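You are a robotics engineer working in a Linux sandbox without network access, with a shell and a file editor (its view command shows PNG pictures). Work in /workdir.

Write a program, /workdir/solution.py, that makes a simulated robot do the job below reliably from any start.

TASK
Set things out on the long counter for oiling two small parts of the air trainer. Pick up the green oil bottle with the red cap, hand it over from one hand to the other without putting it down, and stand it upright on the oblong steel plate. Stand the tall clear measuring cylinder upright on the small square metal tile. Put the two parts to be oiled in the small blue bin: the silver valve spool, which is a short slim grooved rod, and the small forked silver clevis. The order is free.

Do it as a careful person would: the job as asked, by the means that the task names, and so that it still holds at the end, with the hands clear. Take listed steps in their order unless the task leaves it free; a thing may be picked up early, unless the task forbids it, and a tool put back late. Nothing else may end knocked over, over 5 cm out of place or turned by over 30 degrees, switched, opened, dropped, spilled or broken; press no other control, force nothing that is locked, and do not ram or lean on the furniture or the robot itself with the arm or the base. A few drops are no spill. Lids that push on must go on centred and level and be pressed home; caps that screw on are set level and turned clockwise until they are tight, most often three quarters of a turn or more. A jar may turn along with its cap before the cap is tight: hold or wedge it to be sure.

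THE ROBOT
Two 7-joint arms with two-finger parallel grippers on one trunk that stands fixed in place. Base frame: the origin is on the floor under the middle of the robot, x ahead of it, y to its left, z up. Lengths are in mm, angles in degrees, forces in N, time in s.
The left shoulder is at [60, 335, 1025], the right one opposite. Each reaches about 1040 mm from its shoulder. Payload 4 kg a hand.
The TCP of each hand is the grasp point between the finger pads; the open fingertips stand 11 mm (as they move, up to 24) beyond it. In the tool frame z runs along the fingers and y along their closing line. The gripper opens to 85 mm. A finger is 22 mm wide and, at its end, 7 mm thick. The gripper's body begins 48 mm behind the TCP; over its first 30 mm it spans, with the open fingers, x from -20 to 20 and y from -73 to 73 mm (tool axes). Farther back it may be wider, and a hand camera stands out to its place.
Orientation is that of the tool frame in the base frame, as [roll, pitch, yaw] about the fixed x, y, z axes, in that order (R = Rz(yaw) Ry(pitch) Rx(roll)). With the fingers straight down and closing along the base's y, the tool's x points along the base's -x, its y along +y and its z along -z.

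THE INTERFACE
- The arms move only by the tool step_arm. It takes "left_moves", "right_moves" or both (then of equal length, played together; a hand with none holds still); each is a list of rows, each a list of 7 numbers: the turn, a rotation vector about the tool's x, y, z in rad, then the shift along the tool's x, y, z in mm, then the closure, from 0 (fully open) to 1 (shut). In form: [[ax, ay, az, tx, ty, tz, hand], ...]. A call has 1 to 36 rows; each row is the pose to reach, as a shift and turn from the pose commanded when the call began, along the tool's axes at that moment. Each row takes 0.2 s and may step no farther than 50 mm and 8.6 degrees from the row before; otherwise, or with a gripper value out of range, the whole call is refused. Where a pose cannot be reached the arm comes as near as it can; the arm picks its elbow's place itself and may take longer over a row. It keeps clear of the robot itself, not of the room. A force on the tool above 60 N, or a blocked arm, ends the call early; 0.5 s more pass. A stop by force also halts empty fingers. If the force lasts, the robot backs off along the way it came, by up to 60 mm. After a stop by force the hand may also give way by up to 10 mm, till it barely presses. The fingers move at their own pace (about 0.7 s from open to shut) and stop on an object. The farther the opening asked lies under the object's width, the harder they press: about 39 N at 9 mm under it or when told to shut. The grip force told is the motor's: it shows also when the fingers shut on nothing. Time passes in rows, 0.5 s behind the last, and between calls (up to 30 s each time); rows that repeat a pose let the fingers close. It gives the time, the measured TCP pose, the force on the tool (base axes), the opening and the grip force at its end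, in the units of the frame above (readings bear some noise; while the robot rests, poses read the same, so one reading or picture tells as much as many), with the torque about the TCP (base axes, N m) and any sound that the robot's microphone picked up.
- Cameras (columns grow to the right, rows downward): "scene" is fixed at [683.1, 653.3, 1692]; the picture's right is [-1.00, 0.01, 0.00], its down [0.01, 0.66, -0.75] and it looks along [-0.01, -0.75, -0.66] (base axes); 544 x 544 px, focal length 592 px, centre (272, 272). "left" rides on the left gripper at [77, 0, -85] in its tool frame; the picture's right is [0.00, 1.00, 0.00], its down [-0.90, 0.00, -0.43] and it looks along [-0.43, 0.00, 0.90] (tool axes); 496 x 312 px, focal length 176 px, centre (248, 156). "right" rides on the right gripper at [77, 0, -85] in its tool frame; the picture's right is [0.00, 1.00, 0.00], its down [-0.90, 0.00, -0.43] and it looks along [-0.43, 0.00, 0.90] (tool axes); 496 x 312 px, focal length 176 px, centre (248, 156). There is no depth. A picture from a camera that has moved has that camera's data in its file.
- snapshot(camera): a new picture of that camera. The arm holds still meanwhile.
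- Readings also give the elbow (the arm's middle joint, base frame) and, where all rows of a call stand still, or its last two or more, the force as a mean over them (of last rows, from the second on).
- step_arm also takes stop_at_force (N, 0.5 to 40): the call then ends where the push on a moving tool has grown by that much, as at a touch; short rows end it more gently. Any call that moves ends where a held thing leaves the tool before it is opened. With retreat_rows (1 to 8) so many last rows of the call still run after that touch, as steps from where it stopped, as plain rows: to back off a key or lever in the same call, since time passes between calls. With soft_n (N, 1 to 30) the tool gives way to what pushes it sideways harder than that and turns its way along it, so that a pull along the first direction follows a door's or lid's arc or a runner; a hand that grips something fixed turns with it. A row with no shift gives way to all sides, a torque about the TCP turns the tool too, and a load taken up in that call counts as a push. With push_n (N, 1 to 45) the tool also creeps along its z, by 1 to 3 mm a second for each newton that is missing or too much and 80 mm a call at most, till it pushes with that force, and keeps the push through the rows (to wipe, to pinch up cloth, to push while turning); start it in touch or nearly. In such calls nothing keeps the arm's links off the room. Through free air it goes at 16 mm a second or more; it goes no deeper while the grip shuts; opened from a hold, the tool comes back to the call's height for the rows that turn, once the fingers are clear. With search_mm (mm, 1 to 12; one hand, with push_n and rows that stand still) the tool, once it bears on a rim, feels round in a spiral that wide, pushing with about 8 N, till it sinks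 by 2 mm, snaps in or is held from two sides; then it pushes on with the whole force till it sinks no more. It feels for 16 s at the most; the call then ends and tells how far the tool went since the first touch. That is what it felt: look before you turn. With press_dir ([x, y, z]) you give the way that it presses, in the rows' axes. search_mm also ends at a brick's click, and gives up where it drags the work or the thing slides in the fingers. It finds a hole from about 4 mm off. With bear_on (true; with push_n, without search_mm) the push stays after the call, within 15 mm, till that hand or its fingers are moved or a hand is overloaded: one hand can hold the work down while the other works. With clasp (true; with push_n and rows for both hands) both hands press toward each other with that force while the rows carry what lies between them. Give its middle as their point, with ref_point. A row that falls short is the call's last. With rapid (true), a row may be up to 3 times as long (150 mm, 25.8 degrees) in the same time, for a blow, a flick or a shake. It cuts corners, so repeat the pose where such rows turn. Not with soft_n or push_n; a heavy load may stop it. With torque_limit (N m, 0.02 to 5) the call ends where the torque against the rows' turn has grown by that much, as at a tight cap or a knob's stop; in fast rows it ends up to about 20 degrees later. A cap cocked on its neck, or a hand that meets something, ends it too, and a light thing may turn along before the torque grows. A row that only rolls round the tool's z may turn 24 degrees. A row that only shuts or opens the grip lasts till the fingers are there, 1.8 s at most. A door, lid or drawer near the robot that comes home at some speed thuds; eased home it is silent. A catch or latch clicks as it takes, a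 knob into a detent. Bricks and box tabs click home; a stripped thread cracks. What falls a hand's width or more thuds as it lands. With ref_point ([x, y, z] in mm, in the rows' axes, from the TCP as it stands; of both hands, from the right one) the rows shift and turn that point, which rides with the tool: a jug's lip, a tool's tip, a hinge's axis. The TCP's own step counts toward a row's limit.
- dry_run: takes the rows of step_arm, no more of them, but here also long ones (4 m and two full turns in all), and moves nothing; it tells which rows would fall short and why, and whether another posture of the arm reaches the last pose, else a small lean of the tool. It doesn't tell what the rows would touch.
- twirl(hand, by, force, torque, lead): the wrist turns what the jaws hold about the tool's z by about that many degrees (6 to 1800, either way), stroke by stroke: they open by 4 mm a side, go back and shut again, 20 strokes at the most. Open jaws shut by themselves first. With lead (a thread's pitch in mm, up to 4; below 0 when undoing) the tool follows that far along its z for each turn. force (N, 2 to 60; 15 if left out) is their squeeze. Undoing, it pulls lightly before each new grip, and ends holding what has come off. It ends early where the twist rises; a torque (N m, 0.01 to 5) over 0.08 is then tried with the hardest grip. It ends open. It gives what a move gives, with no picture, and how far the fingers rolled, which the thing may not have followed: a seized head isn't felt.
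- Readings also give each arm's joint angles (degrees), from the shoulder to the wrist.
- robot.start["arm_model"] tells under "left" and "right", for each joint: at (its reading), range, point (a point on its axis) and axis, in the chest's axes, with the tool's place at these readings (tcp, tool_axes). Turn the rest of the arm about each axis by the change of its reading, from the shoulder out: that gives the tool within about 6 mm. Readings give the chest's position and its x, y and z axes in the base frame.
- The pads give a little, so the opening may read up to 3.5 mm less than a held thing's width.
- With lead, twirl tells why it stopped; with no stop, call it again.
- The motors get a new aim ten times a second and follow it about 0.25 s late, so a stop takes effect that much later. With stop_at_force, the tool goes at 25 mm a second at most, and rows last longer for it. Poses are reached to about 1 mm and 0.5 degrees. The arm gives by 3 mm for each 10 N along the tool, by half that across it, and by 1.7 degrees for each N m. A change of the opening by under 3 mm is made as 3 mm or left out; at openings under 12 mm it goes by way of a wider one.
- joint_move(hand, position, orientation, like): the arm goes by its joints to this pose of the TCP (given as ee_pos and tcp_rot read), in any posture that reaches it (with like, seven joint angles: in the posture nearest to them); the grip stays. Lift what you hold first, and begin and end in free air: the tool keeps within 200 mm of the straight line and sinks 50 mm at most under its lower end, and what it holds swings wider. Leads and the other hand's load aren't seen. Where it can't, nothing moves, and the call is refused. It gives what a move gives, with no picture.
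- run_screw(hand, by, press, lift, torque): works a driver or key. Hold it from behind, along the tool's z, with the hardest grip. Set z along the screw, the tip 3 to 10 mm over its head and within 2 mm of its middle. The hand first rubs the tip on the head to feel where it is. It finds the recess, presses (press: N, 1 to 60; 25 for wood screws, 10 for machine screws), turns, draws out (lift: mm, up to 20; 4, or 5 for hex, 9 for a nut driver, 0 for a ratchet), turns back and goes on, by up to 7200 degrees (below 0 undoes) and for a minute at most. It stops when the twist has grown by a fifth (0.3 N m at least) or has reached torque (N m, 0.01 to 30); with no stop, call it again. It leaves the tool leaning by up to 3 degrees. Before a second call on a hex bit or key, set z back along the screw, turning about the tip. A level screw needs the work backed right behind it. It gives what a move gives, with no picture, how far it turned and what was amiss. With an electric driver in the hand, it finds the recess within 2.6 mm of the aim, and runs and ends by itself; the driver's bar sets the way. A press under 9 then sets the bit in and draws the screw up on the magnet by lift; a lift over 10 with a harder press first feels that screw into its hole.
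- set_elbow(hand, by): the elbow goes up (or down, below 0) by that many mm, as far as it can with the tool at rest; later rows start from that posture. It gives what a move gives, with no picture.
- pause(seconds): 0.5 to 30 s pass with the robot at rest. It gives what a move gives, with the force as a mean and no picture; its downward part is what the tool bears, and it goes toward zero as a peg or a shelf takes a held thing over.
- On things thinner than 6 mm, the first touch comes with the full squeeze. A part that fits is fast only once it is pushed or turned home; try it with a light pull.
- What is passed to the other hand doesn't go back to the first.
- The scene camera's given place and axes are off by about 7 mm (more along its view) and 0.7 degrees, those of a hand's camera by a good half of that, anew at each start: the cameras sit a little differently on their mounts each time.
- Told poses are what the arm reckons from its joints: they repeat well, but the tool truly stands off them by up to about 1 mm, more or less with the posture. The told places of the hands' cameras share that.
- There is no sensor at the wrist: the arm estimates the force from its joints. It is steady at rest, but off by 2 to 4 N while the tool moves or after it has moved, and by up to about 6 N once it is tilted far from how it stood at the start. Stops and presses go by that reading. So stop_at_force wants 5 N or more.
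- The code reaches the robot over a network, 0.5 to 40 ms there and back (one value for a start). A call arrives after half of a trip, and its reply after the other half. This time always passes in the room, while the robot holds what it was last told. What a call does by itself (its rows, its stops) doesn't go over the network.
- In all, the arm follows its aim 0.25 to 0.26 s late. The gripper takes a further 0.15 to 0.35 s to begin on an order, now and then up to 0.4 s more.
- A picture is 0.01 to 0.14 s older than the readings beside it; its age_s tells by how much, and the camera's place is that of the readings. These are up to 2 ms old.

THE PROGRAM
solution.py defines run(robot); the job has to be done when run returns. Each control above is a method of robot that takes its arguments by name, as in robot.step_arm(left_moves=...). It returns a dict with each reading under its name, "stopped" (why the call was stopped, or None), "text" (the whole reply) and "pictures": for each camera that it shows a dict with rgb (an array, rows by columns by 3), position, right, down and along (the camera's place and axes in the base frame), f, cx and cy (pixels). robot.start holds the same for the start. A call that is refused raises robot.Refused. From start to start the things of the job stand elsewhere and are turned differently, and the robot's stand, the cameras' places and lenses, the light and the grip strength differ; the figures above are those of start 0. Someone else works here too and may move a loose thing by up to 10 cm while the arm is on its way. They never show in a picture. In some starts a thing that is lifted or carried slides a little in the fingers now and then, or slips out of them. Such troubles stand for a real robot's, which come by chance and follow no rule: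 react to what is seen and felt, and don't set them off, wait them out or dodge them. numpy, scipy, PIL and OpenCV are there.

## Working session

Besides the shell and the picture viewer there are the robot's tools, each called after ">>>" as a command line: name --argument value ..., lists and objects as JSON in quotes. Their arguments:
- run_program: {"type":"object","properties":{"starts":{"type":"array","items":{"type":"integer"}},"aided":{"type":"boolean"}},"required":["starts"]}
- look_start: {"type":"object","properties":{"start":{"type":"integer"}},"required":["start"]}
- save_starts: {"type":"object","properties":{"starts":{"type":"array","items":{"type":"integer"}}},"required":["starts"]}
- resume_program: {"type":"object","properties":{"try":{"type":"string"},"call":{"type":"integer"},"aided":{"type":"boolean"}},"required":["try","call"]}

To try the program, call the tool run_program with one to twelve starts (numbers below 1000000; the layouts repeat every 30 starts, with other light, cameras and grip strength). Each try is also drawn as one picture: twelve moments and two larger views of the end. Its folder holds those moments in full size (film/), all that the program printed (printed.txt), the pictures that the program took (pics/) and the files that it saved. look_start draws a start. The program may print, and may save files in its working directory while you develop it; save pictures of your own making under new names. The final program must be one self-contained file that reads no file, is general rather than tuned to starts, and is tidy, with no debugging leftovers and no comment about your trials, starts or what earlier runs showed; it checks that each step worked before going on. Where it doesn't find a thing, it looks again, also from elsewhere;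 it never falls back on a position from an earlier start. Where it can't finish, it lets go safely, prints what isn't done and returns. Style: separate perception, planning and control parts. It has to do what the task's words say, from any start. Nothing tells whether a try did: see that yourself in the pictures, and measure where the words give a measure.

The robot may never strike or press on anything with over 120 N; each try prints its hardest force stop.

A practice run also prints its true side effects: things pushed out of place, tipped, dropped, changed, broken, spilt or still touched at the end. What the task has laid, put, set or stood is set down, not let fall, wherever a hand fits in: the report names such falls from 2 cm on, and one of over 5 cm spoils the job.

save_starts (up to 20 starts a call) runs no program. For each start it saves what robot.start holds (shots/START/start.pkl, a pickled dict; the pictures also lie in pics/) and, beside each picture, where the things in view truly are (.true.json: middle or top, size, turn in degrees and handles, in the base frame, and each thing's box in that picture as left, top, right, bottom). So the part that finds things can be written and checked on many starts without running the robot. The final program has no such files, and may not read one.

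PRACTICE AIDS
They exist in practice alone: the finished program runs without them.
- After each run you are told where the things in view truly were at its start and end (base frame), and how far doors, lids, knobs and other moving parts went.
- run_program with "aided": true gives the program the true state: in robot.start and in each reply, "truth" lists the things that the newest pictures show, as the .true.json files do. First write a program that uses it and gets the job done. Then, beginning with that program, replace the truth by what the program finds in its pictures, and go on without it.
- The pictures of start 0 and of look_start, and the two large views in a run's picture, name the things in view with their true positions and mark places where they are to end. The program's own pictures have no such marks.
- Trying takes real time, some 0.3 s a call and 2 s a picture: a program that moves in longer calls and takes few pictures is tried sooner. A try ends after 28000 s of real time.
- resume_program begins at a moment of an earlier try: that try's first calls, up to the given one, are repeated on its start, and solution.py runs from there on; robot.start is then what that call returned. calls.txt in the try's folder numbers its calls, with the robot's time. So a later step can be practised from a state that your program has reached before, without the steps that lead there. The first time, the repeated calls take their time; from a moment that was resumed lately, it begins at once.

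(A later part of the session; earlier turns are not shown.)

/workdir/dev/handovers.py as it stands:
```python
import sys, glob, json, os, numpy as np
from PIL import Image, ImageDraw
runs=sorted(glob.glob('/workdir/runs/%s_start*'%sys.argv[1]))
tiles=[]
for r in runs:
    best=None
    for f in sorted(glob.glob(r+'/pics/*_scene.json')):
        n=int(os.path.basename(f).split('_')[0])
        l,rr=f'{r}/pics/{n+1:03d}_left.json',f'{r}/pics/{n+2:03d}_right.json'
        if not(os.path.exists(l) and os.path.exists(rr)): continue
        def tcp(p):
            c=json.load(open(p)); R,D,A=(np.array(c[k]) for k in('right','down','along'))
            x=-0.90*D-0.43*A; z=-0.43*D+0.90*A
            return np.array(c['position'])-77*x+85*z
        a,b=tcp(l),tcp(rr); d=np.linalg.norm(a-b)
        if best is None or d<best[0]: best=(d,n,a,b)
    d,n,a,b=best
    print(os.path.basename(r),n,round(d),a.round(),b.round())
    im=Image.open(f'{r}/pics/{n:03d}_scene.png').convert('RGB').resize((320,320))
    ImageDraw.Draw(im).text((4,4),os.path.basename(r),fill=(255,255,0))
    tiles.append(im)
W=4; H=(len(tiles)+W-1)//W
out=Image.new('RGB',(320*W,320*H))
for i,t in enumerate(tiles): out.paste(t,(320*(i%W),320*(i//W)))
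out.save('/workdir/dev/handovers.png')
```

>>> run_program --starts '[230,231,232,233,234,235,236,237,238,239]' --aided false

```text
start 230: the program ran to its end; ended at 323 s after 307 calls; force stops 0; side effects: none; picture: runs/040_start230/film.png
truly, at the start (base frame, mm): air tool oil can middle [718.0, -565.0, 985.0], turned 84.0 degrees; steel slide plate middle [828.0, -169.0, 906.0], turned 120.0 degrees; measuring cylinder middle [582.0, -346.0, 985.0], turned 100.0 degrees; polished metal tile middle [759.0, -33.0, 904.0], turned -68.0 degrees; valve spool middle [879.0, 320.0, 983.0], turned -90.0 degrees; bin blue top [521.0, 44.0, 903.0], turned -161.0 degrees; rod clevis middle [720.0, -236.0, 910.0], turned 65.0 degrees; parts bin middle [521.0, 44.0, 925.0], turned -161.0 degrees
truly, at the end (base frame, mm): air tool oil can middle [821.0, -160.0, 997.0], turned -159.0 degrees; steel slide plate middle [828.0, -169.0, 906.0], turned 120.0 degrees; measuring cylinder middle [759.0, -35.0, 994.0], turned 102.0 degrees; polished metal tile middle [759.0, -33.0, 904.0], turned -68.0 degrees; valve spool middle [498.0, 36.0, 911.0], turned -70.0 degrees; bin blue top [521.0, 45.0, 903.0], turned -161.0 degrees; rod clevis middle [531.0, 52.0, 913.0], turned 64.0 degrees
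truly, parts that move: counter reset button slides from 0 (shut) to 5 (open) mm: -0 at the start, -0 to -0 on the way, -0 at the end; relay box stop button slides from 0 (shut) to 5 (open) mm: -0 at the start, -0 to -0 on the way, -0 at the end

start 231: the program ran to its end; ended at 356 s after 357 calls; force stops 0; side effects: none; picture: runs/040_start231/film.png
truly, at the start (base frame, mm): air tool oil can middle [690.0, -450.0, 985.0], turned 32.0 degrees; steel slide plate middle [773.0, -266.0, 906.0], turned -122.0 degrees; measuring cylinder middle [645.0, -94.0, 985.0], turned -17.0 degrees; polished metal tile middle [660.0, 105.0, 904.0], turned 179.0 degrees; valve spool middle [780.0, 236.0, 983.0], turned -90.0 degrees; bin blue top [525.0, 191.0, 903.0], turned -4.0 degrees; rod clevis middle [516.0, -325.0, 910.0], turned -26.0 degrees; parts bin middle [525.0, 191.0, 925.0], turned -4.0 degrees
truly, at the end (base frame, mm): air tool oil can middle [782.0, -248.0, 997.0], turned 157.0 degrees; steel slide plate middle [773.0, -266.0, 906.0], turned -122.0 degrees; measuring cylinder middle [660.0, 105.0, 994.0], turned -17.0 degrees; polished metal tile middle [660.0, 105.0, 904.0], turned 178.0 degrees; valve spool middle [526.0, 210.0, 911.0], turned -5.0 degrees; bin blue top [525.0, 191.0, 903.0], turned -4.0 degrees; rod clevis middle [528.0, 175.0, 913.0], turned -50.0 degrees; counter reset button middle [703.0, 470.0, 1108.0], slid to -0.0 (shut 0.0, open 5.0); relay box stop button middle [703.0, 525.0, 1108.0], slid to -0.0 (shut 0.0, open 5.0); parts bin middle [525.0, 191.0, 925.0], turned -4.0 degrees; relay box start button middle [703.0, 580.0, 1108.0], slid to -0.0 (shut 0.0, open 5.0)
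truly, parts that move: counter reset button slides from 0 (shut) to 5 (open) mm: -0 at the start, -0 to -0 on the way, -0 at the end; relay box stop button slides from 0 (shut) to 5 (open) mm: -0 at the start, -0 to -0 on the way, -0 at the end; relay box start button slides from 0 (shut) to 5 (open) mm: -0 at the start, -0 to -0 on the way, -0 at the end; relay box power switch turns from 0 (shut) to 90 (open) degrees: 0 at the start, 0 to 0 on the way, 0 at the end; fourth cupboard right door turns from 0 (shut) to 100 (open) degrees: 0 at the start, 0 to 0 on the way, 0 at the end; fourth cupboard left door turns from 0 (shut) to 100 (open) degrees: 0 at the start, 0 to 0 on the way, 0 at the end
Planning anew: the clevis isn't where it was.

start 232: the program ran to its end; ended at 402 s after 349 calls; force stops 0; side effects: none; picture: runs/040_start232/film.png
truly, at the start (base frame, mm): air tool oil can middle [595.0, -648.0, 985.0], turned -13.0 degrees; steel slide plate middle [695.0, -383.0, 906.0], turned -115.0 degrees; measuring cylinder middle [649.0, -89.0, 985.0], turned -69.0 degrees; polished metal tile middle [661.0, -249.0, 904.0], turned -22.0 degrees; valve spool middle [780.0, 196.0, 983.0], turned -90.0 degrees; bin blue top [480.0, -53.0, 903.0], turned 8.0 degrees; rod clevis middle [582.0, -153.0, 910.0], turned -104.0 degrees; parts bin middle [480.0, -53.0, 925.0], turned 8.0 degrees; power supply box middle [776.0, 196.0, 937.0], turned -98.0 degrees
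truly, at the end (base frame, mm): air tool oil can middle [695.0, -383.0, 997.0], turned 38.0 degrees; steel slide plate middle [695.0, -383.0, 906.0], turned -115.0 degrees; measuring cylinder middle [660.0, -249.0, 994.0], turned -77.0 degrees; polished metal tile middle [661.0, -249.0, 904.0], turned -22.0 degrees; valve spool middle [455.0, -56.0, 911.0], turned -83.0 degrees; bin blue top [479.0, -55.0, 903.0], turned 6.0 degrees; rod clevis middle [494.0, -50.0, 913.0], turned -129.0 degrees; counter reset button middle [703.0, 420.0, 1108.0], slid to -0.0 (shut 0.0, open 5.0); relay box stop button middle [703.0, 475.0, 1108.0], slid to -0.0 (shut 0.0, open 5.0); relay box start button middle [703.0, 530.0, 1108.0], slid to -0.0 (shut 0.0, open 5.0); relay box power switch middle [709.0, 610.0, 1148.0], turned to 0.0 degrees (shut 0.0, open 90.0)
truly, parts that move: counter reset button slides from 0 (shut) to 5 (open) mm: -0 at the start, -0 to -0 on the way, -0 at the end; relay box stop button slides from 0 (shut) to 5 (open) mm: -0 at the start, -0 to -0 on the way, -0 at the end; relay box start button slides from 0 (shut) to 5 (open) mm: -0 at the start, -0 to -0 on the way, -0 at the end; relay box power switch turns from 0 (shut) to 90 (open) degrees: 0 at the start, 0 to 0 on the way, 0 at the end

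start 233: the program ran to its end; ended at 339 s after 322 calls; force stops 0; side effects: none; picture: runs/040_start233/film.png
truly, at the start (base frame, mm): air tool oil can middle [809.0, -312.0, 985.0], turned -20.0 degrees; steel slide plate middle [691.0, -91.0, 906.0], turned 47.0 degrees; measuring cylinder middle [562.0, -178.0, 985.0], turned -34.0 degrees; polished metal tile middle [687.0, 201.0, 904.0], turned -14.0 degrees; valve spool middle [746.0, 370.0, 983.0], turned -90.0 degrees; bin blue top [480.0, 155.0, 903.0], turned 57.0 degrees; rod clevis middle [643.0, 94.0, 910.0], turned -130.0 degrees; parts bin middle [480.0, 155.0, 925.0], turned 57.0 degrees
truly, at the end (base frame, mm): air tool oil can middle [693.0, -91.0, 997.0], turned 41.0 degrees; steel slide plate middle [691.0, -91.0, 906.0], turned 47.0 degrees; measuring cylinder middle [686.0, 200.0, 994.0], turned -35.0 degrees; polished metal tile middle [687.0, 201.0, 904.0], turned -14.0 degrees; valve spool middle [470.0, 136.0, 911.0], turned -32.0 degrees; bin blue top [480.0, 155.0, 903.0], turned 57.0 degrees; rod clevis middle [492.0, 165.0, 913.0], turned -167.0 degrees; counter reset button middle [703.0, 520.0, 1108.0], slid to -0.0 (shut 0.0, open 5.0); parts bin middle [480.0, 155.0, 925.0], turned 57.0 degrees; relay box stop button middle [703.0, 575.0, 1108.0], slid to -0.0 (shut 0.0, open 5.0); relay box start button middle [703.0, 630.0, 1108.0], slid to -0.0 (shut 0.0, open 5.0)
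truly, parts that move: counter reset button slides from 0 (shut) to 5 (open) mm: -0 at the start, -0 to -0 on the way, -0 at the end; relay box stop button slides from 0 (shut) to 5 (open) mm: -0 at the start, -0 to -0 on the way, -0 at the end; relay box start button slides from 0 (shut) to 5 (open) mm: -0 at the start, -0 to -0 on the way, -0 at the end; fourth cupboard left door turns from 0 (shut) to 100 (open) degrees: 0 at the start, 0 to 0 on the way, 0 at the end

start 234: the program ran to its end; ended at 334 s after 290 calls; force stops 0; side effects: none; picture: runs/040_start234/film.png
truly, at the start (base frame, mm): air tool oil can middle [545.0, -267.0, 985.0], turned 179.0 degrees; steel slide plate middle [881.0, -305.0, 906.0], turned 37.0 degrees; measuring cylinder middle [715.0, -135.0, 985.0], turned 45.0 degrees; polished metal tile middle [888.0, 131.0, 904.0], turned -5.0 degrees; valve spool middle [839.0, 370.0, 983.0], turned -90.0 degrees; bin blue top [671.0, 165.0, 903.0], turned -92.0 degrees; rod clevis middle [476.0, -184.0, 910.0], turned -40.0 degrees; parts bin middle [671.0, 165.0, 925.0], turned -92.0 degrees
truly, at the end (base frame, mm): air tool oil can middle [878.0, -312.0, 997.0], turned 95.0 degrees; steel slide plate middle [881.0, -305.0, 906.0], turned 37.0 degrees; measuring cylinder middle [890.0, 130.0, 994.0], turned 51.0 degrees; polished metal tile middle [888.0, 131.0, 904.0], turned -5.0 degrees; valve spool middle [672.0, 195.0, 911.0], turned -2.0 degrees; bin blue top [671.0, 165.0, 903.0], turned -92.0 degrees; rod clevis middle [676.0, 149.0, 913.0], turned -47.0 degrees; counter reset button middle [703.0, 520.0, 1108.0], slid to -0.0 (shut 0.0, open 5.0); relay box stop button middle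 [703.0, 575.0, 1108.0], slid to -0.0 (shut 0.0, open 5.0); relay box start button middle [703.0, 630.0, 1108.0], slid to -0.0 (shut 0.0, open 5.0)
truly, parts that move: counter reset button slides from 0 (shut) to 5 (open) mm: -0 at the start, -0 to -0 on the way, -0 at the end; relay box stop button slides from 0 (shut) to 5 (open) mm: -0 at the start, -0 to -0 on the way, -0 at the end; relay box start button slides from 0 (shut) to 5 (open) mm: -0 at the start, -0 to -0 on the way, -0 at the end; air motor lever turns from -28 (shut) to 28 (open) degrees: 0 at the start, 0 to 0 on the way, 0 at the end; shock absorber rod slides from 0 (shut) to 23 (open) mm: -0 at the start, -0 to -0 on the way, -0 at the end; fourth cupboard right door turns from 0 (shut) to 100 (open) degrees: 0 at the start, 0 to 0 on the way, 0 at the end

start 235: the program ran to its end; ended at 328 s after 312 calls; force stops 0; side effects: none; picture: runs/040_start235/film.png
truly, at the start (base frame, mm): air tool oil can middle [534.0, -395.0, 985.0], turned 70.0 degrees; steel slide plate middle [886.0, -221.0, 906.0], turned -129.0 degrees; measuring cylinder middle [583.0, -234.0, 985.0], turned 15.0 degrees; polished metal tile middle [855.0, -49.0, 904.0], turned -98.0 degrees; valve spool middle [875.0, 270.0, 983.0], turned -90.0 degrees; bin blue top [482.0, -80.0, 903.0], turned 71.0 degrees; rod clevis middle [700.0, -20.0, 910.0], turned -58.0 degrees; parts bin middle [482.0, -80.0, 925.0], turned 71.0 degrees
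truly, at the end (base frame, mm): air tool oil can middle [887.0, -221.0, 997.0], turned 28.0 degrees; steel slide plate middle [886.0, -221.0, 906.0], turned -129.0 degrees; measuring cylinder middle [854.0, -49.0, 994.0], turned 22.0 degrees; polished metal tile middle [855.0, -49.0, 904.0], turned -98.0 degrees; valve spool middle [477.0, -98.0, 911.0], turned -17.0 degrees; bin blue top [482.0, -80.0, 903.0], turned 71.0 degrees; rod clevis middle [481.0, -80.0, 913.0], turned -19.0 degrees; counter reset button middle [703.0, 420.0, 1108.0], slid to -0.0 (shut 0.0, open 5.0); relay box stop button middle [703.0, 475.0, 1108.0], slid to -0.0 (shut 0.0, open 5.0); relay box start button middle [703.0, 530.0, 1108.0], slid to -0.0 (shut 0.0, open 5.0); relay box power switch middle [709.0, 610.0, 1148.0], turned to 0.0 degrees (shut 0.0, open 90.0)
truly, parts that move: counter reset button slides from 0 (shut) to 5 (open) mm: -0 at the start, -0 to -0 on the way, -0 at the end; relay box stop button slides from 0 (shut) to 5 (open) mm: -0 at the start, -0 to -0 on the way, -0 at the end; relay box start button slides from 0 (shut) to 5 (open) mm: -0 at the start, -0 to -0 on the way, -0 at the end; relay box power switch turns from 0 (shut) to 90 (open) degrees: 0 at the start, 0 to 0 on the way, 0 at the end
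Planning anew: the clevis isn't where it was.

start 236: the program ran to its end; ended at 366 s after 372 calls; force stops 0; side effects: none; picture: runs/040_start236/film.png
truly, at the start (base frame, mm): air tool oil can middle [627.0, -597.0, 985.0], turned -46.0 degrees; steel slide plate middle [689.0, -300.0, 906.0], turned 63.0 degrees; measuring cylinder middle [552.0, -145.0, 985.0], turned -134.0 degrees; polished metal tile middle [774.0, 37.0, 904.0], turned 89.0 degrees; valve spool middle [907.0, 270.0, 983.0], turned -90.0 degrees; bin blue top [648.0, 16.0, 903.0], turned 98.0 degrees; rod clevis middle [455.0, -79.0, 910.0], turned 52.0 degrees; parts bin middle [648.0, 16.0, 925.0], turned 98.0 degrees
truly, at the end (base frame, mm): air tool oil can middle [687.0, -297.0, 997.0], turned 153.0 degrees; steel slide plate middle [689.0, -300.0, 906.0], turned 63.0 degrees; measuring cylinder middle [774.0, 38.0, 994.0], turned -112.0 degrees; polished metal tile middle [774.0, 37.0, 904.0], turned 89.0 degrees; valve spool middle [630.0, 11.0, 911.0], turned -81.0 degrees; bin blue top [648.0, 16.0, 903.0], turned 98.0 degrees; rod clevis middle [661.0, 20.0, 913.0], turned 54.0 degrees; relay box stop button middle [703.0, 475.0, 1108.0], slid to -0.0 (shut 0.0, open 5.0); relay box start button middle [703.0, 530.0, 1108.0], slid to -0.0 (shut 0.0, open 5.0)
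truly, parts that move: counter reset button slides from 0 (shut) to 5 (open) mm: -0 at the start, -0 to -0 on the way, -0 at the end; relay box stop button slides from 0 (shut) to 5 (open) mm: -0 at the start, -0 to -0 on the way, -0 at the end; relay box start button slides from 0 (shut) to 5 (open) mm: -0 at the start, -0 to -0 on the way, -0 at the end; relay box power switch turns from 0 (shut) to 90 (open) degrees: 0 at the start, 0 to 0 on the way, 0 at the end
Planning anew: the load has slid too far in the right hand.

start 237: the program ran to its end; ended at 348 s after 310 calls; force stops 0; side effects: none; picture: runs/040_start237/film.png
truly, at the start (base frame, mm): air tool oil can middle [504.0, -423.0, 985.0], turned 121.0 degrees; steel slide plate middle [779.0, -100.0, 906.0], turned 66.0 degrees; measuring cylinder middle [543.0, -306.0, 985.0], turned -50.0 degrees; polished metal tile middle [751.0, 43.0, 904.0], turned 103.0 degrees; valve spool middle [691.0, 320.0, 983.0], turned -90.0 degrees; bin blue top [489.0, 184.0, 903.0], turned 108.0 degrees; rod clevis middle [535.0, -12.0, 910.0], turned 72.0 degrees; parts bin middle [489.0, 184.0, 925.0], turned 108.0 degrees; valve body middle [691.0, -480.0, 917.0], turned -90.0 degrees
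truly, at the end (base frame, mm): air tool oil can middle [779.0, -100.0, 997.0], turned -174.0 degrees; steel slide plate middle [779.0, -100.0, 906.0], turned 66.0 degrees; measuring cylinder middle [751.0, 42.0, 994.0], turned -50.0 degrees; polished metal tile middle [751.0, 43.0, 904.0], turned 103.0 degrees; valve spool middle [493.0, 165.0, 911.0], turned -165.0 degrees; bin blue top [489.0, 184.0, 903.0], turned 107.0 degrees; rod clevis middle [488.0, 198.0, 913.0], turned 61.0 degrees; parts bin middle [489.0, 184.0, 925.0], turned 107.0 degrees; relay box stop button middle [703.0, 525.0, 1108.0], slid to -0.0 (shut 0.0, open 5.0); relay box start button middle [703.0, 580.0, 1108.0], slid to -0.0 (shut 0.0, open 5.0); power supply box middle [687.0, 321.0, 937.0], turned -98.0 degrees
truly, parts that move: relay box stop button slides from 0 (shut) to 5 (open) mm: -0 at the start, -0 to -0 on the way, -0 at the end; relay box start button slides from 0 (shut) to 5 (open) mm: -0 at the start, -0 to -0 on the way, -0 at the end; counter reset button slides from 0 (shut) to 5 (open) mm: -0 at the start, -0 to -0 on the way, -0 at the end; fourth cupboard left door turns from 0 (shut) to 100 (open) degrees: 0 at the start, 0 to 0 on the way, 0 at the end

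start 238: the program ran to its end; ended at 366 s after 334 calls; force stops 0; side effects: none; picture: runs/040_start238/film.png
truly, at the start (base frame, mm): air tool oil can middle [534.0, -459.0, 985.0], turned 13.0 degrees; steel slide plate middle [882.0, -409.0, 906.0], turned -3.0 degrees; measuring cylinder middle [482.0, -235.0, 985.0], turned -150.0 degrees; polished metal tile middle [613.0, -229.0, 904.0], turned 77.0 degrees; valve spool middle [780.0, 198.0, 983.0], turned -90.0 degrees; bin blue top [465.0, 174.0, 903.0], turned -120.0 degrees; rod clevis middle [617.0, -353.0, 910.0], turned -86.0 degrees; parts bin middle [465.0, 174.0, 925.0], turned -120.0 degrees; power supply box middle [776.0, 198.0, 937.0], turned -98.0 degrees
truly, at the end (base frame, mm): air tool oil can middle [881.0, -407.0, 997.0], turned -62.0 degrees; steel slide plate middle [882.0, -409.0, 906.0], turned -3.0 degrees; measuring cylinder middle [612.0, -228.0, 994.0], turned -143.0 degrees; polished metal tile middle [613.0, -229.0, 904.0], turned 77.0 degrees; valve spool middle [452.0, 150.0, 911.0], turned 150.0 degrees; bin blue top [465.0, 174.0, 903.0], turned -120.0 degrees; rod clevis middle [476.0, 166.0, 913.0], turned -30.0 degrees; counter reset button middle [703.0, 470.0, 1108.0], slid to -0.0 (shut 0.0, open 5.0); parts bin middle [465.0, 174.0, 925.0], turned -120.0 degrees; relay box stop button middle [703.0, 525.0, 1108.0], slid to -0.0 (shut 0.0, open 5.0); relay box start button middle [703.0, 580.0, 1108.0], slid to -0.0 (shut 0.0, open 5.0)
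truly, parts that move: counter reset button slides from 0 (shut) to 5 (open) mm: -0 at the start, -0 to -0 on the way, -0 at the end; relay box stop button slides from 0 (shut) to 5 (open) mm: -0 at the start, -0 to -0 on the way, -0 at the end; relay box start button slides from 0 (shut) to 5 (open) mm: -0 at the start, -0 to -0 on the way, -0 at the end; air motor lever turns from -28 (shut) to 28 (open) degrees: 0 at the start, 0 to 0 on the way, 0 at the end; fourth cupboard left door turns from 0 (shut) to 100 (open) degrees: 0 at the start, 0 to 0 on the way, 0 at the end
Planning anew: the clevis isn't where it was.

start 239: the program ran to its end; ended at 326 s after 319 calls; force stops 0; side effects: none; picture: runs/040_start239/film.png
truly, at the start (base frame, mm): air tool oil can middle [483.0, -514.0, 985.0], turned -38.0 degrees; steel slide plate middle [659.0, -230.0, 906.0], turned 52.0 degrees; measuring cylinder middle [527.0, -214.0, 985.0], turned -70.0 degrees; polished metal tile middle [693.0, 114.0, 904.0], turned 134.0 degrees; valve spool middle [672.0, 270.0, 983.0], turned -90.0 degrees; bin blue top [494.0, 171.0, 903.0], turned 53.0 degrees; rod clevis middle [487.0, -83.0, 910.0], turned 75.0 degrees; parts bin middle [494.0, 171.0, 925.0], turned 53.0 degrees; power supply box middle [668.0, 270.0, 937.0], turned -98.0 degrees
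truly, at the end (base frame, mm): air tool oil can middle [660.0, -231.0, 997.0], turned 24.0 degrees; steel slide plate middle [659.0, -230.0, 906.0], turned 52.0 degrees; measuring cylinder middle [693.0, 114.0, 994.0], turned -39.0 degrees; polished metal tile middle [693.0, 114.0, 904.0], turned 134.0 degrees; valve spool middle [513.0, 172.0, 911.0], turned -78.0 degrees; bin blue top [495.0, 170.0, 903.0], turned 53.0 degrees; rod clevis middle [491.0, 168.0, 913.0], turned 98.0 degrees; relay box stop button middle [703.0, 475.0, 1108.0], slid to -0.0 (shut 0.0, open 5.0); relay box start button middle [703.0, 530.0, 1108.0], slid to -0.0 (shut 0.0, open 5.0); parts bin middle [495.0, 170.0, 925.0], turned 53.0 degrees; power supply box middle [668.0, 270.0, 937.0], turned -98.0 degrees; valve body middle [672.0, -530.0, 917.0], turned -90.0 degrees
truly, parts that move: counter reset button slides from 0 (shut) to 5 (open) mm: -0 at the start, -0 to -0 on the way, -0 at the end; relay box start button slides from 0 (shut) to 5 (open) mm: -0 at the start, -0 to -0 on the way, -0 at the end; relay box stop button slides from 0 (shut) to 5 (open) mm: -0 at the start, -0 to -0 on the way, -0 at the end; fourth cupboard left door turns from 0 (shut) to 100 (open) degrees: 0 at the start, 0 to 0 on the way, 0 at the end
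```

```bash
cd /workdir/dev; python3 handovers.py 040
```

```text
040_start230 97 53 [703. -88. 998.] [ 699. -120. 1040.]
040_start231 141 54 [ 632. -266.  994.] [ 639. -301. 1036.]
040_start232 129 74 [ 580. -358. 1065.] [ 570. -390.  999.]
040_start233 76 78 [ 746. -149.  998.] [ 757. -183. 1068.]
040_start234 72 55 [ 639. -300. 1039.] [ 625. -331.  996.]
040_start235 127 54 [ 580. -360. 1038.] [ 564. -389.  995.]
040_start236 253 52 [ 587. -268.  999.] [ 579. -301. 1038.]
040_start237 94 56 [ 692. -206.  996.] [ 699. -242. 1038.]
040_start238 123 54 [ 519. -419. 1037.] [ 506. -450.  995.]
040_start239 145 54 [ 579. -326.  996.] [ 580. -361. 1037.]
```

View /workdir/dev/handovers.png

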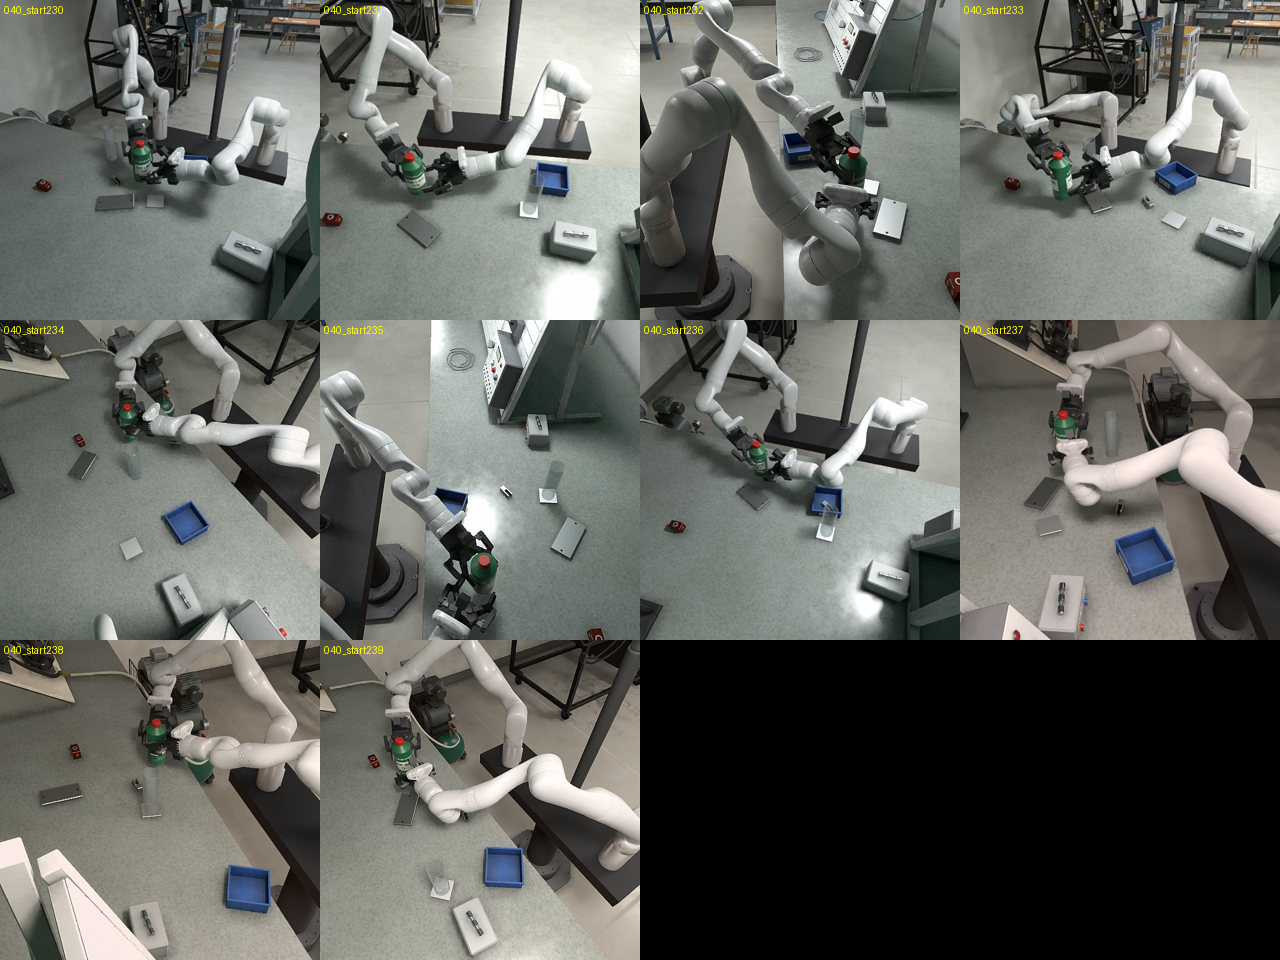

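```bash
cd /workdir; cmp solution.py dev/final_v3.py && echo same; wc -l solution.py; cd dev; python3 lint.py 2>&1 | tail -5; grep -nE "truth|open\(|pickle|imread|np\.load|start [0-9]" ../solution.py | head
```

```text
same
2148 solution.py
unused def run
long function grasp 39
undefined set()
0 triple blanks
['# The things and the robot', 'SIZES = {  # in the order in which they are looked for, the plainest first', 'PROFILES = {  # (height, radius) of the two vessels', "# Perception: pictures and the cameras' true places", "# Perception: the things' outlines", '# Perception: finding things', 'if self.support == "supply":  # its edges run close round a part and mark it down', '# Perception: keeping track of the things', '# Planning: the arms', "ARM_WEIGHTS = (18.2, 20.4, 11.1)  # the arm's weight as shared out to its elbow, wrist and TCP", '# Planning: free space and paths', "OVER_RIM = 2.0  # a part skims the bin's rim, so that it can't fall far into the bin", "FURNITURE = [(-10, 0, 0, 0, 0, 60, 0, 2000), (1100, -1330, 0, 500, 500, 0, 0, 2000)]  # the trunk, the counter's end", '# Planning: grips and the order of the work', "PART_GRIPS = (  # the fingers' play, shifts, gaps and leeway: roomy grips first, then those for tight places", '# Ways to take and to leave things', '# Whole transfers', '# The order', '# Control: the arms', '# Control: the job', '# Looking', '# Moving', '# Skills', '# The whole']
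```

>>> run_program --starts '[240,241,242,243,244,245,246,247,248,249]' --aided false

```text
start 240: the program ran to its end; ended at 385 s after 356 calls; force stops 0; side effects: none; picture: runs/041_start240/film.png
truly, at the start (base frame, mm): air tool oil can middle [477.0, -425.0, 985.0], turned 146.0 degrees; steel slide plate middle [858.0, -147.0, 906.0], turned -132.0 degrees; measuring cylinder middle [646.0, -442.0, 985.0], turned 151.0 degrees; polished metal tile middle [902.0, 62.0, 904.0], turned -130.0 degrees; valve spool middle [827.0, 270.0, 983.0], turned -90.0 degrees; bin blue top [473.0, 41.0, 903.0], turned 14.0 degrees; rod clevis middle [540.0, -170.0, 910.0], turned -34.0 degrees; parts bin middle [473.0, 41.0, 925.0], turned 14.0 degrees
truly, at the end (base frame, mm): air tool oil can middle [860.0, -146.0, 997.0], turned 68.0 degrees; steel slide plate middle [858.0, -147.0, 906.0], turned -132.0 degrees; measuring cylinder middle [903.0, 63.0, 994.0], turned -155.0 degrees; polished metal tile middle [902.0, 62.0, 904.0], turned -130.0 degrees; valve spool middle [433.0, 30.0, 911.0], turned -76.0 degrees; bin blue top [473.0, 41.0, 903.0], turned 14.0 degrees; rod clevis middle [488.0, 40.0, 913.0], turned -31.0 degrees; relay box stop button middle [703.0, 475.0, 1108.0], slid to -0.0 (shut 0.0, open 5.0); relay box start button middle [703.0, 530.0, 1108.0], slid to -0.0 (shut 0.0, open 5.0)
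truly, parts that move: counter reset button slides from 0 (shut) to 5 (open) mm: -0 at the start, -0 to -0 on the way, -0 at the end; relay box stop button slides from 0 (shut) to 5 (open) mm: -0 at the start, -0 to -0 on the way, -0 at the end; relay box start button slides from 0 (shut) to 5 (open) mm: -0 at the start, -0 to -0 on the way, -0 at the end; fourth cupboard right door turns from 0 (shut) to 100 (open) degrees: 0 at the start, 0 to 0 on the way, 0 at the end; fourth cupboard left door turns from 0 (shut) to 100 (open) degrees: 0 at the start, 0 to 0 on the way, 0 at the end
Planning anew: the spool isn't where it was.
Planning anew: the left hand has missed its grip with the spool.

start 241: the program ran to its end; ended at 456 s after 355 calls; force stops 0; side effects: cylinder glass tipped; picture: runs/041_start241/film.png
truly, at the start (base frame, mm): air tool oil can middle [774.0, -285.0, 985.0], turned -71.0 degrees; steel slide plate middle [883.0, -119.0, 906.0], turned 22.0 degrees; measuring cylinder middle [606.0, 44.0, 985.0], turned 35.0 degrees; polished metal tile middle [856.0, 67.0, 904.0], turned 80.0 degrees; valve spool middle [879.0, 320.0, 983.0], turned -90.0 degrees; bin blue top [719.0, 206.0, 903.0], turned -86.0 degrees; rod clevis middle [607.0, -262.0, 910.0], turned -138.0 degrees
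truly, at the end (base frame, mm): air tool oil can middle [883.0, -118.0, 997.0], turned -139.0 degrees; steel slide plate middle [883.0, -119.0, 906.0], turned 22.0 degrees; polished metal tile middle [856.0, 67.0, 904.0], turned 80.0 degrees; valve spool middle [706.0, 215.0, 911.0], turned -132.0 degrees; bin blue top [719.0, 206.0, 903.0], turned -86.0 degrees; rod clevis middle [730.0, 196.0, 913.0], turned -132.0 degrees; counter reset button middle [703.0, 470.0, 1108.0], slid to -0.0 (shut 0.0, open 5.0); relay box stop button middle [703.0, 525.0, 1108.0], slid to -0.0 (shut 0.0, open 5.0); relay box start button middle [703.0, 580.0, 1108.0], slid to -0.0 (shut 0.0, open 5.0)
truly, parts that move: counter reset button slides from 0 (shut) to 5 (open) mm: -0 at the start, -0 to -0 on the way, -0 at the end; relay box stop button slides from 0 (shut) to 5 (open) mm: -0 at the start, -0 to -0 on the way, -0 at the end; relay box start button slides from 0 (shut) to 5 (open) mm: -0 at the start, -0 to -0 on the way, -0 at the end; relay box power switch turns from 0 (shut) to 90 (open) degrees: 0 at the start, 0 to 0 on the way, 0 at the end; fourth cupboard right door turns from 0 (shut) to 100 (open) degrees: 0 at the start, 0 to 0 on the way, 0 at the end
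Not done: the cylinder isn't known to be set out on or in the tile.

start 242: the program ran to its end; ended at 471 s after 431 calls; force stops 0; side effects: none; picture: runs/041_start242/film.png
truly, at the start (base frame, mm): air tool oil can middle [857.0, -612.0, 985.0], turned 74.0 degrees; steel slide plate middle [945.0, -418.0, 906.0], turned 38.0 degrees; measuring cylinder middle [736.0, -249.0, 985.0], turned 36.0 degrees; polished metal tile middle [835.0, -234.0, 904.0], turned 58.0 degrees; valve spool middle [902.0, 270.0, 983.0], turned -90.0 degrees; bin blue top [649.0, 178.0, 903.0], turned 100.0 degrees; rod clevis middle [584.0, -104.0, 910.0], turned -122.0 degrees; parts bin middle [649.0, 178.0, 925.0], turned 100.0 degrees; counter reset button middle [753.0, 420.0, 1108.0], slid to -0.0 (shut 0.0, open 5.0)
truly, at the end (base frame, mm): air tool oil can middle [946.0, -419.0, 997.0], turned -56.0 degrees; steel slide plate middle [945.0, -418.0, 906.0], turned 38.0 degrees; measuring cylinder middle [836.0, -234.0, 994.0], turned 36.0 degrees; polished metal tile middle [835.0, -234.0, 904.0], turned 58.0 degrees; valve spool middle [642.0, 180.0, 911.0], turned -126.0 degrees; bin blue top [649.0, 178.0, 903.0], turned 100.0 degrees; rod clevis middle [662.0, 167.0, 913.0], turned -126.0 degrees; counter reset button middle [753.0, 420.0, 1108.0], slid to -0.0 (shut 0.0, open 5.0); relay box stop button middle [753.0, 475.0, 1108.0], slid to -0.0 (shut 0.0, open 5.0)
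truly, parts that move: counter reset button slides from 0 (shut) to 5 (open) mm: -0 at the start, -0 to -0 on the way, -0 at the end; relay box stop button slides from 0 (shut) to 5 (open) mm: -0 at the start, -0 to -0 on the way, -0 at the end; shock absorber rod slides from 0 (shut) to 23 (open) mm: -0 at the start, -0 to -0 on the way, -0 at the end
Planning anew: the left hand has no hold of the spool.

start 243: the program ran to its end; ended at 314 s after 297 calls; force stops 0; side effects: none; picture: runs/041_start243/film.png
truly, at the start (base frame, mm): air tool oil can middle [494.0, -510.0, 985.0], turned 101.0 degrees; steel slide plate middle [736.0, -282.0, 906.0], turned -66.0 degrees; measuring cylinder middle [694.0, -413.0, 985.0], turned 49.0 degrees; polished metal tile middle [871.0, -58.0, 904.0], turned -85.0 degrees; valve spool middle [780.0, 189.0, 983.0], turned -90.0 degrees; bin blue top [592.0, 115.0, 903.0], turned 20.0 degrees; rod clevis middle [543.0, -280.0, 910.0], turned -36.0 degrees; parts bin middle [592.0, 115.0, 925.0], turned 20.0 degrees
truly, at the end (base frame, mm): air tool oil can middle [736.0, -280.0, 997.0], turned 39.0 degrees; steel slide plate middle [736.0, -282.0, 906.0], turned -66.0 degrees; measuring cylinder middle [871.0, -56.0, 994.0], turned 53.0 degrees; polished metal tile middle [871.0, -58.0, 904.0], turned -85.0 degrees; valve spool middle [573.0, 108.0, 911.0], turned -70.0 degrees; bin blue top [592.0, 115.0, 903.0], turned 20.0 degrees; rod clevis middle [602.0, 118.0, 913.0], turned -26.0 degrees; counter reset button middle [703.0, 470.0, 1108.0], slid to -0.0 (shut 0.0, open 5.0); relay box stop button middle [703.0, 525.0, 1108.0], slid to -0.0 (shut 0.0, open 5.0); relay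 box start button middle [703.0, 580.0, 1108.0], slid to -0.0 (shut 0.0, open 5.0)
truly, parts that move: counter reset button slides from 0 (shut) to 5 (open) mm: -0 at the start, -0 to -0 on the way, -0 at the end; relay box stop button slides from 0 (shut) to 5 (open) mm: -0 at the start, -0 to -0 on the way, -0 at the end; relay box start button slides from 0 (shut) to 5 (open) mm: -0 at the start, -0 to -0 on the way, -0 at the end; fourth cupboard right door turns from 0 (shut) to 100 (open) degrees: 0 at the start, 0 to 0 on the way, 0 at the end

start 244: the program ran to its end; ended at 458 s after 405 calls; force stops 0; side effects: none; picture: runs/041_start244/film.png
truly, at the start (base frame, mm): air tool oil can middle [563.0, -516.0, 985.0], turned 12.0 degrees; steel slide plate middle [765.0, -349.0, 906.0], turned 122.0 degrees; measuring cylinder middle [508.0, -18.0, 985.0], turned 150.0 degrees; polished metal tile middle [880.0, -7.0, 904.0], turned -112.0 degrees; valve spool middle [860.0, 320.0, 983.0], turned -90.0 degrees; bin blue top [639.0, 173.0, 903.0], turned 126.0 degrees; rod clevis middle [775.0, 77.0, 910.0], turned -100.0 degrees; parts bin middle [639.0, 173.0, 925.0], turned 126.0 degrees
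truly, at the end (base frame, mm): air tool oil can middle [763.0, -349.0, 997.0], turned 23.0 degrees; steel slide plate middle [765.0, -349.0, 906.0], turned 122.0 degrees; measuring cylinder middle [881.0, -7.0, 994.0], turned 143.0 degrees; polished metal tile middle [880.0, -7.0, 904.0], turned -112.0 degrees; valve spool middle [616.0, 164.0, 911.0], turned -53.0 degrees; bin blue top [636.0, 176.0, 903.0], turned 126.0 degrees; rod clevis middle [652.0, 185.0, 913.0], turned -8.0 degrees; counter reset button middle [703.0, 470.0, 1108.0], slid to -0.0 (shut 0.0, open 5.0); relay box stop button middle [703.0, 525.0, 1108.0], slid to -0.0 (shut 0.0, open 5.0); relay box start button middle [703.0, 580.0, 1108.0], slid to -0.0 (shut 0.0, open 5.0)
truly, parts that move: counter reset button slides from 0 (shut) to 5 (open) mm: -0 at the start, -0 to -0 on the way, -0 at the end; relay box stop button slides from 0 (shut) to 5 (open) mm: -0 at the start, -0 to -0 on the way, -0 at the end; relay box start button slides from 0 (shut) to 5 (open) mm: -0 at the start, -0 to -0 on the way, -0 at the end; air motor lever turns from -28 (shut) to 28 (open) degrees: 0 at the start, 0 to 0 on the way, 0 at the end; relay box power switch turns from 0 (shut) to 90 (open) degrees: 0 at the start, 0 to 0 on the way, 0 at the end
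Planning anew: the left hand has no hold of the clevis.
Planning anew: the bin has moved, so the clevis may hang lower than reckoned.

start 245: the program ran to its end; ended at 383 s after 302 calls; force stops 0; side effects: none; picture: runs/041_start245/film.png
truly, at the start (base frame, mm): air tool oil can middle [481.0, -211.0, 985.0], turned 128.0 degrees; steel slide plate middle [821.0, -142.0, 906.0], turned -23.0 degrees; measuring cylinder middle [640.0, -366.0, 985.0], turned 56.0 degrees; polished metal tile middle [832.0, 184.0, 904.0], turned -128.0 degrees; valve spool middle [832.0, 370.0, 983.0], turned -90.0 degrees; bin blue top [620.0, 130.0, 903.0], turned 175.0 degrees; rod clevis middle [463.0, 76.0, 910.0], turned -169.0 degrees; parts bin middle [620.0, 130.0, 925.0], turned 175.0 degrees
truly, at the end (base frame, mm): air tool oil can middle [819.0, -141.0, 997.0], turned 82.0 degrees; steel slide plate middle [821.0, -142.0, 906.0], turned -23.0 degrees; measuring cylinder middle [832.0, 184.0, 994.0], turned 96.0 degrees; polished metal tile middle [832.0, 184.0, 904.0], turned -128.0 degrees; valve spool middle [622.0, 145.0, 911.0], turned -4.0 degrees; bin blue top [620.0, 130.0, 903.0], turned 175.0 degrees; rod clevis middle [614.0, 113.0, 913.0], turned -141.0 degrees; counter reset button middle [703.0, 520.0, 1108.0], slid to -0.0 (shut 0.0, open 5.0); relay box stop button middle [703.0, 575.0, 1108.0], slid to -0.0 (shut 0.0, open 5.0); relay box start button middle [703.0, 630.0, 1108.0], slid to -0.0 (shut 0.0, open 5.0)
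truly, parts that move: counter reset button slides from 0 (shut) to 5 (open) mm: -0 at the start, -0 to -0 on the way, -0 at the end; relay box stop button slides from 0 (shut) to 5 (open) mm: -0 at the start, -0 to -0 on the way, -0 at the end; relay box start button slides from 0 (shut) to 5 (open) mm: -0 at the start, -0 to -0 on the way, -0 at the end

start 246: the program ran to its end; ended at 535 s after 435 calls; force stops 0; side effects: none; picture: runs/041_start246/film.png
truly, at the start (base frame, mm): air tool oil can middle [545.0, -572.0, 985.0], turned -22.0 degrees; steel slide plate middle [701.0, -252.0, 906.0], turned 170.0 degrees; measuring cylinder middle [475.0, -455.0, 985.0], turned 160.0 degrees; polished metal tile middle [867.0, -40.0, 904.0], turned -99.0 degrees; valve spool middle [780.0, 217.0, 983.0], turned -90.0 degrees; bin blue top [499.0, -129.0, 903.0], turned 101.0 degrees; rod clevis middle [468.0, -8.0, 910.0], turned -74.0 degrees; parts bin middle [499.0, -129.0, 925.0], turned 101.0 degrees; power supply box middle [776.0, 217.0, 937.0], turned -98.0 degrees
truly, at the end (base frame, mm): air tool oil can middle [703.0, -252.0, 997.0], turned 133.0 degrees; steel slide plate middle [701.0, -252.0, 906.0], turned 170.0 degrees; measuring cylinder middle [868.0, -41.0, 994.0], turned -166.0 degrees; polished metal tile middle [867.0, -40.0, 904.0], turned -99.0 degrees; valve spool middle [474.0, -135.0, 911.0], turned -81.0 degrees; bin blue top [499.0, -129.0, 903.0], turned 101.0 degrees; rod clevis middle [514.0, -132.0, 913.0], turned -35.0 degrees; counter reset button middle [703.0, 470.0, 1108.0], slid to -0.0 (shut 0.0, open 5.0); relay box stop button middle [703.0, 525.0, 1108.0], slid to -0.0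 (shut 0.0, open 5.0); relay box start button middle [703.0, 580.0, 1108.0], slid to -0.0 (shut 0.0, open 5.0)
truly, parts that move: counter reset button slides from 0 (shut) to 5 (open) mm: -0 at the start, -0 to -0 on the way, -0 at the end; relay box stop button slides from 0 (shut) to 5 (open) mm: -0 at the start, -0 to -0 on the way, -0 at the end; relay box start button slides from 0 (shut) to 5 (open) mm: -0 at the start, -0 to -0 on the way, -0 at the end; air motor lever turns from -28 (shut) to 28 (open) degrees: 0 at the start, 0 to 0 on the way, 0 at the end; fourth cupboard right door turns from 0 (shut) to 100 (open) degrees: 0 at the start, 0 to 0 on the way, 0 at the end
Planning anew: the load has slid too far in the right hand.
Planning anew: the load has slid too far in the left hand.
Planning anew: the clevis isn't where it was.

start 247: the program ran to its end; ended at 435 s after 374 calls; force stops 0; side effects: none; picture: runs/041_start247/film.png
truly, at the start (base frame, mm): air tool oil can middle [710.0, -389.0, 985.0], turned 22.0 degrees; steel slide plate middle [699.0, -172.0, 906.0], turned 85.0 degrees; measuring cylinder middle [452.0, -401.0, 985.0], turned 15.0 degrees; polished metal tile middle [599.0, -185.0, 904.0], turned -87.0 degrees; valve spool middle [670.0, 320.0, 983.0], turned -90.0 degrees; bin blue top [476.0, -3.0, 903.0], turned -99.0 degrees; rod clevis middle [563.0, 104.0, 910.0], turned 53.0 degrees; parts bin middle [476.0, -3.0, 925.0], turned -99.0 degrees; power supply box middle [666.0, 320.0, 937.0], turned -98.0 degrees
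truly, at the end (base frame, mm): air tool oil can middle [699.0, -174.0, 997.0], turned 124.0 degrees; steel slide plate middle [699.0, -172.0, 906.0], turned 85.0 degrees; measuring cylinder middle [599.0, -187.0, 994.0], turned 41.0 degrees; polished metal tile middle [599.0, -185.0, 904.0], turned -87.0 degrees; valve spool middle [469.0, 10.0, 911.0], turned -145.0 degrees; bin blue top [476.0, -3.0, 903.0], turned -99.0 degrees; rod clevis middle [488.0, -20.0, 913.0], turned 34.0 degrees; counter reset button middle [703.0, 470.0, 1108.0], slid to -0.0 (shut 0.0, open 5.0); relay box stop button middle [703.0, 525.0, 1108.0], slid to -0.0 (shut 0.0, open 5.0); relay box start button middle [703.0, 580.0, 1108.0], slid to -0.0 (shut 0.0, open 5.0); power supply box middle [666.0, 320.0, 937.0], turned -98.0 degrees; valve body middle [670.0, -480.0, 917.0], turned -90.0 degrees
truly, parts that move: counter reset button slides from 0 (shut) to 5 (open) mm: -0 at the start, -0 to -0 on the way, -0 at the end; relay box stop button slides from 0 (shut) to 5 (open) mm: -0 at the start, -0 to -0 on the way, -0 at the end; relay box start button slides from 0 (shut) to 5 (open) mm: -0 at the start, -0 to -0 on the way, -0 at the end
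Planning anew: the load has slid too far in the left hand.
Planning anew: the clevis isn't where it was.
Planning anew: the left hand has no hold of the clevis.

start 248: the program ran to its end; ended at 340 s after 304 calls; force stops 0; side effects: none; picture: runs/041_start248/film.png
truly, at the start (base frame, mm): air tool oil can middle [516.0, -622.0, 985.0], turned 129.0 degrees; steel slide plate middle [829.0, -177.0, 906.0], turned -115.0 degrees; measuring cylinder middle [720.0, -420.0, 985.0], turned 112.0 degrees; polished metal tile middle [685.0, -150.0, 904.0], turned 104.0 degrees; valve spool middle [830.0, 203.0, 983.0], turned -90.0 degrees; bin blue top [536.0, -64.0, 903.0], turned 87.0 degrees; rod clevis middle [758.0, -34.0, 910.0], turned -57.0 degrees; parts bin middle [536.0, -64.0, 925.0], turned 87.0 degrees; power supply box middle [826.0, 204.0, 937.0], turned -98.0 degrees
truly, at the end (base frame, mm): air tool oil can middle [829.0, -175.0, 997.0], turned -59.0 degrees; steel slide plate middle [829.0, -177.0, 906.0], turned -115.0 degrees; measuring cylinder middle [686.0, -151.0, 994.0], turned 136.0 degrees; polished metal tile middle [685.0, -150.0, 904.0], turned 104.0 degrees; valve spool middle [534.0, -66.0, 911.0], turned -48.0 degrees; bin blue top [536.0, -64.0, 903.0], turned 87.0 degrees; rod clevis middle [547.0, -54.0, 913.0], turned -49.0 degrees
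truly, parts that move: counter reset button slides from 0 (shut) to 5 (open) mm: -0 at the start, -0 to -0 on the way, -0 at the end; fifth cupboard left door turns from 0 (shut) to 100 (open) degrees: 0 at the start, 0 to 0 on the way, 0 at the end; relay box stop button slides from 0 (shut) to 5 (open) mm: -0 at the start, -0 to -0 on the way, -0 at the end; relay box power switch turns from 0 (shut) to 90 (open) degrees: 0 at the start, 0 to 0 on the way, 0 at the end

start 249: the program ran to its end; ended at 321 s after 283 calls; force stops 0; side effects: none; picture: runs/041_start249/film.png
truly, at the start (base frame, mm): air tool oil can middle [633.0, -407.0, 985.0], turned 45.0 degrees; steel slide plate middle [897.0, -154.0, 906.0], turned 149.0 degrees; measuring cylinder middle [503.0, -158.0, 985.0], turned 126.0 degrees; polished metal tile middle [636.0, -3.0, 904.0], turned -132.0 degrees; valve spool middle [707.0, 320.0, 983.0], turned -90.0 degrees; bin blue top [572.0, 153.0, 903.0], turned -96.0 degrees; rod clevis middle [540.0, -27.0, 910.0], turned 20.0 degrees; parts bin middle [572.0, 153.0, 925.0], turned -96.0 degrees; power supply box middle [703.0, 320.0, 937.0], turned -98.0 degrees
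truly, at the end (base frame, mm): air tool oil can middle [896.0, -152.0, 997.0], turned -17.0 degrees; steel slide plate middle [897.0, -154.0, 906.0], turned 149.0 degrees; measuring cylinder middle [636.0, -1.0, 994.0], turned 145.0 degrees; polished metal tile middle [636.0, -3.0, 904.0], turned -132.0 degrees; valve spool middle [569.0, 127.0, 911.0], turned -8.0 degrees; bin blue top [572.0, 153.0, 903.0], turned -96.0 degrees; rod clevis middle [576.0, 167.0, 913.0], turned 38.0 degrees; counter reset button middle [703.0, 470.0, 1108.0], slid to -0.0 (shut 0.0, open 5.0); relay box stop button middle [703.0, 525.0, 1108.0], slid to -0.0 (shut 0.0, open 5.0); relay box start button middle [703.0, 580.0, 1108.0], slid to -0.0 (shut 0.0, open 5.0); parts bin middle [572.0, 153.0, 925.0], turned -96.0 degrees
truly, parts that move: counter reset button slides from 0 (shut) to 5 (open) mm: -0 at the start, -0 to -0 on the way, -0 at the end; relay box stop button slides from 0 (shut) to 5 (open) mm: -0 at the start, -0 to -0 on the way, -0 at the end; relay box start button slides from 0 (shut) to 5 (open) mm: -0 at the start, -0 to -0 on the way, -0 at the end; fourth cupboard left door turns from 0 (shut) to 100 (open) degrees: 0 at the start, 0 to 0 on the way, 0 at the end
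```

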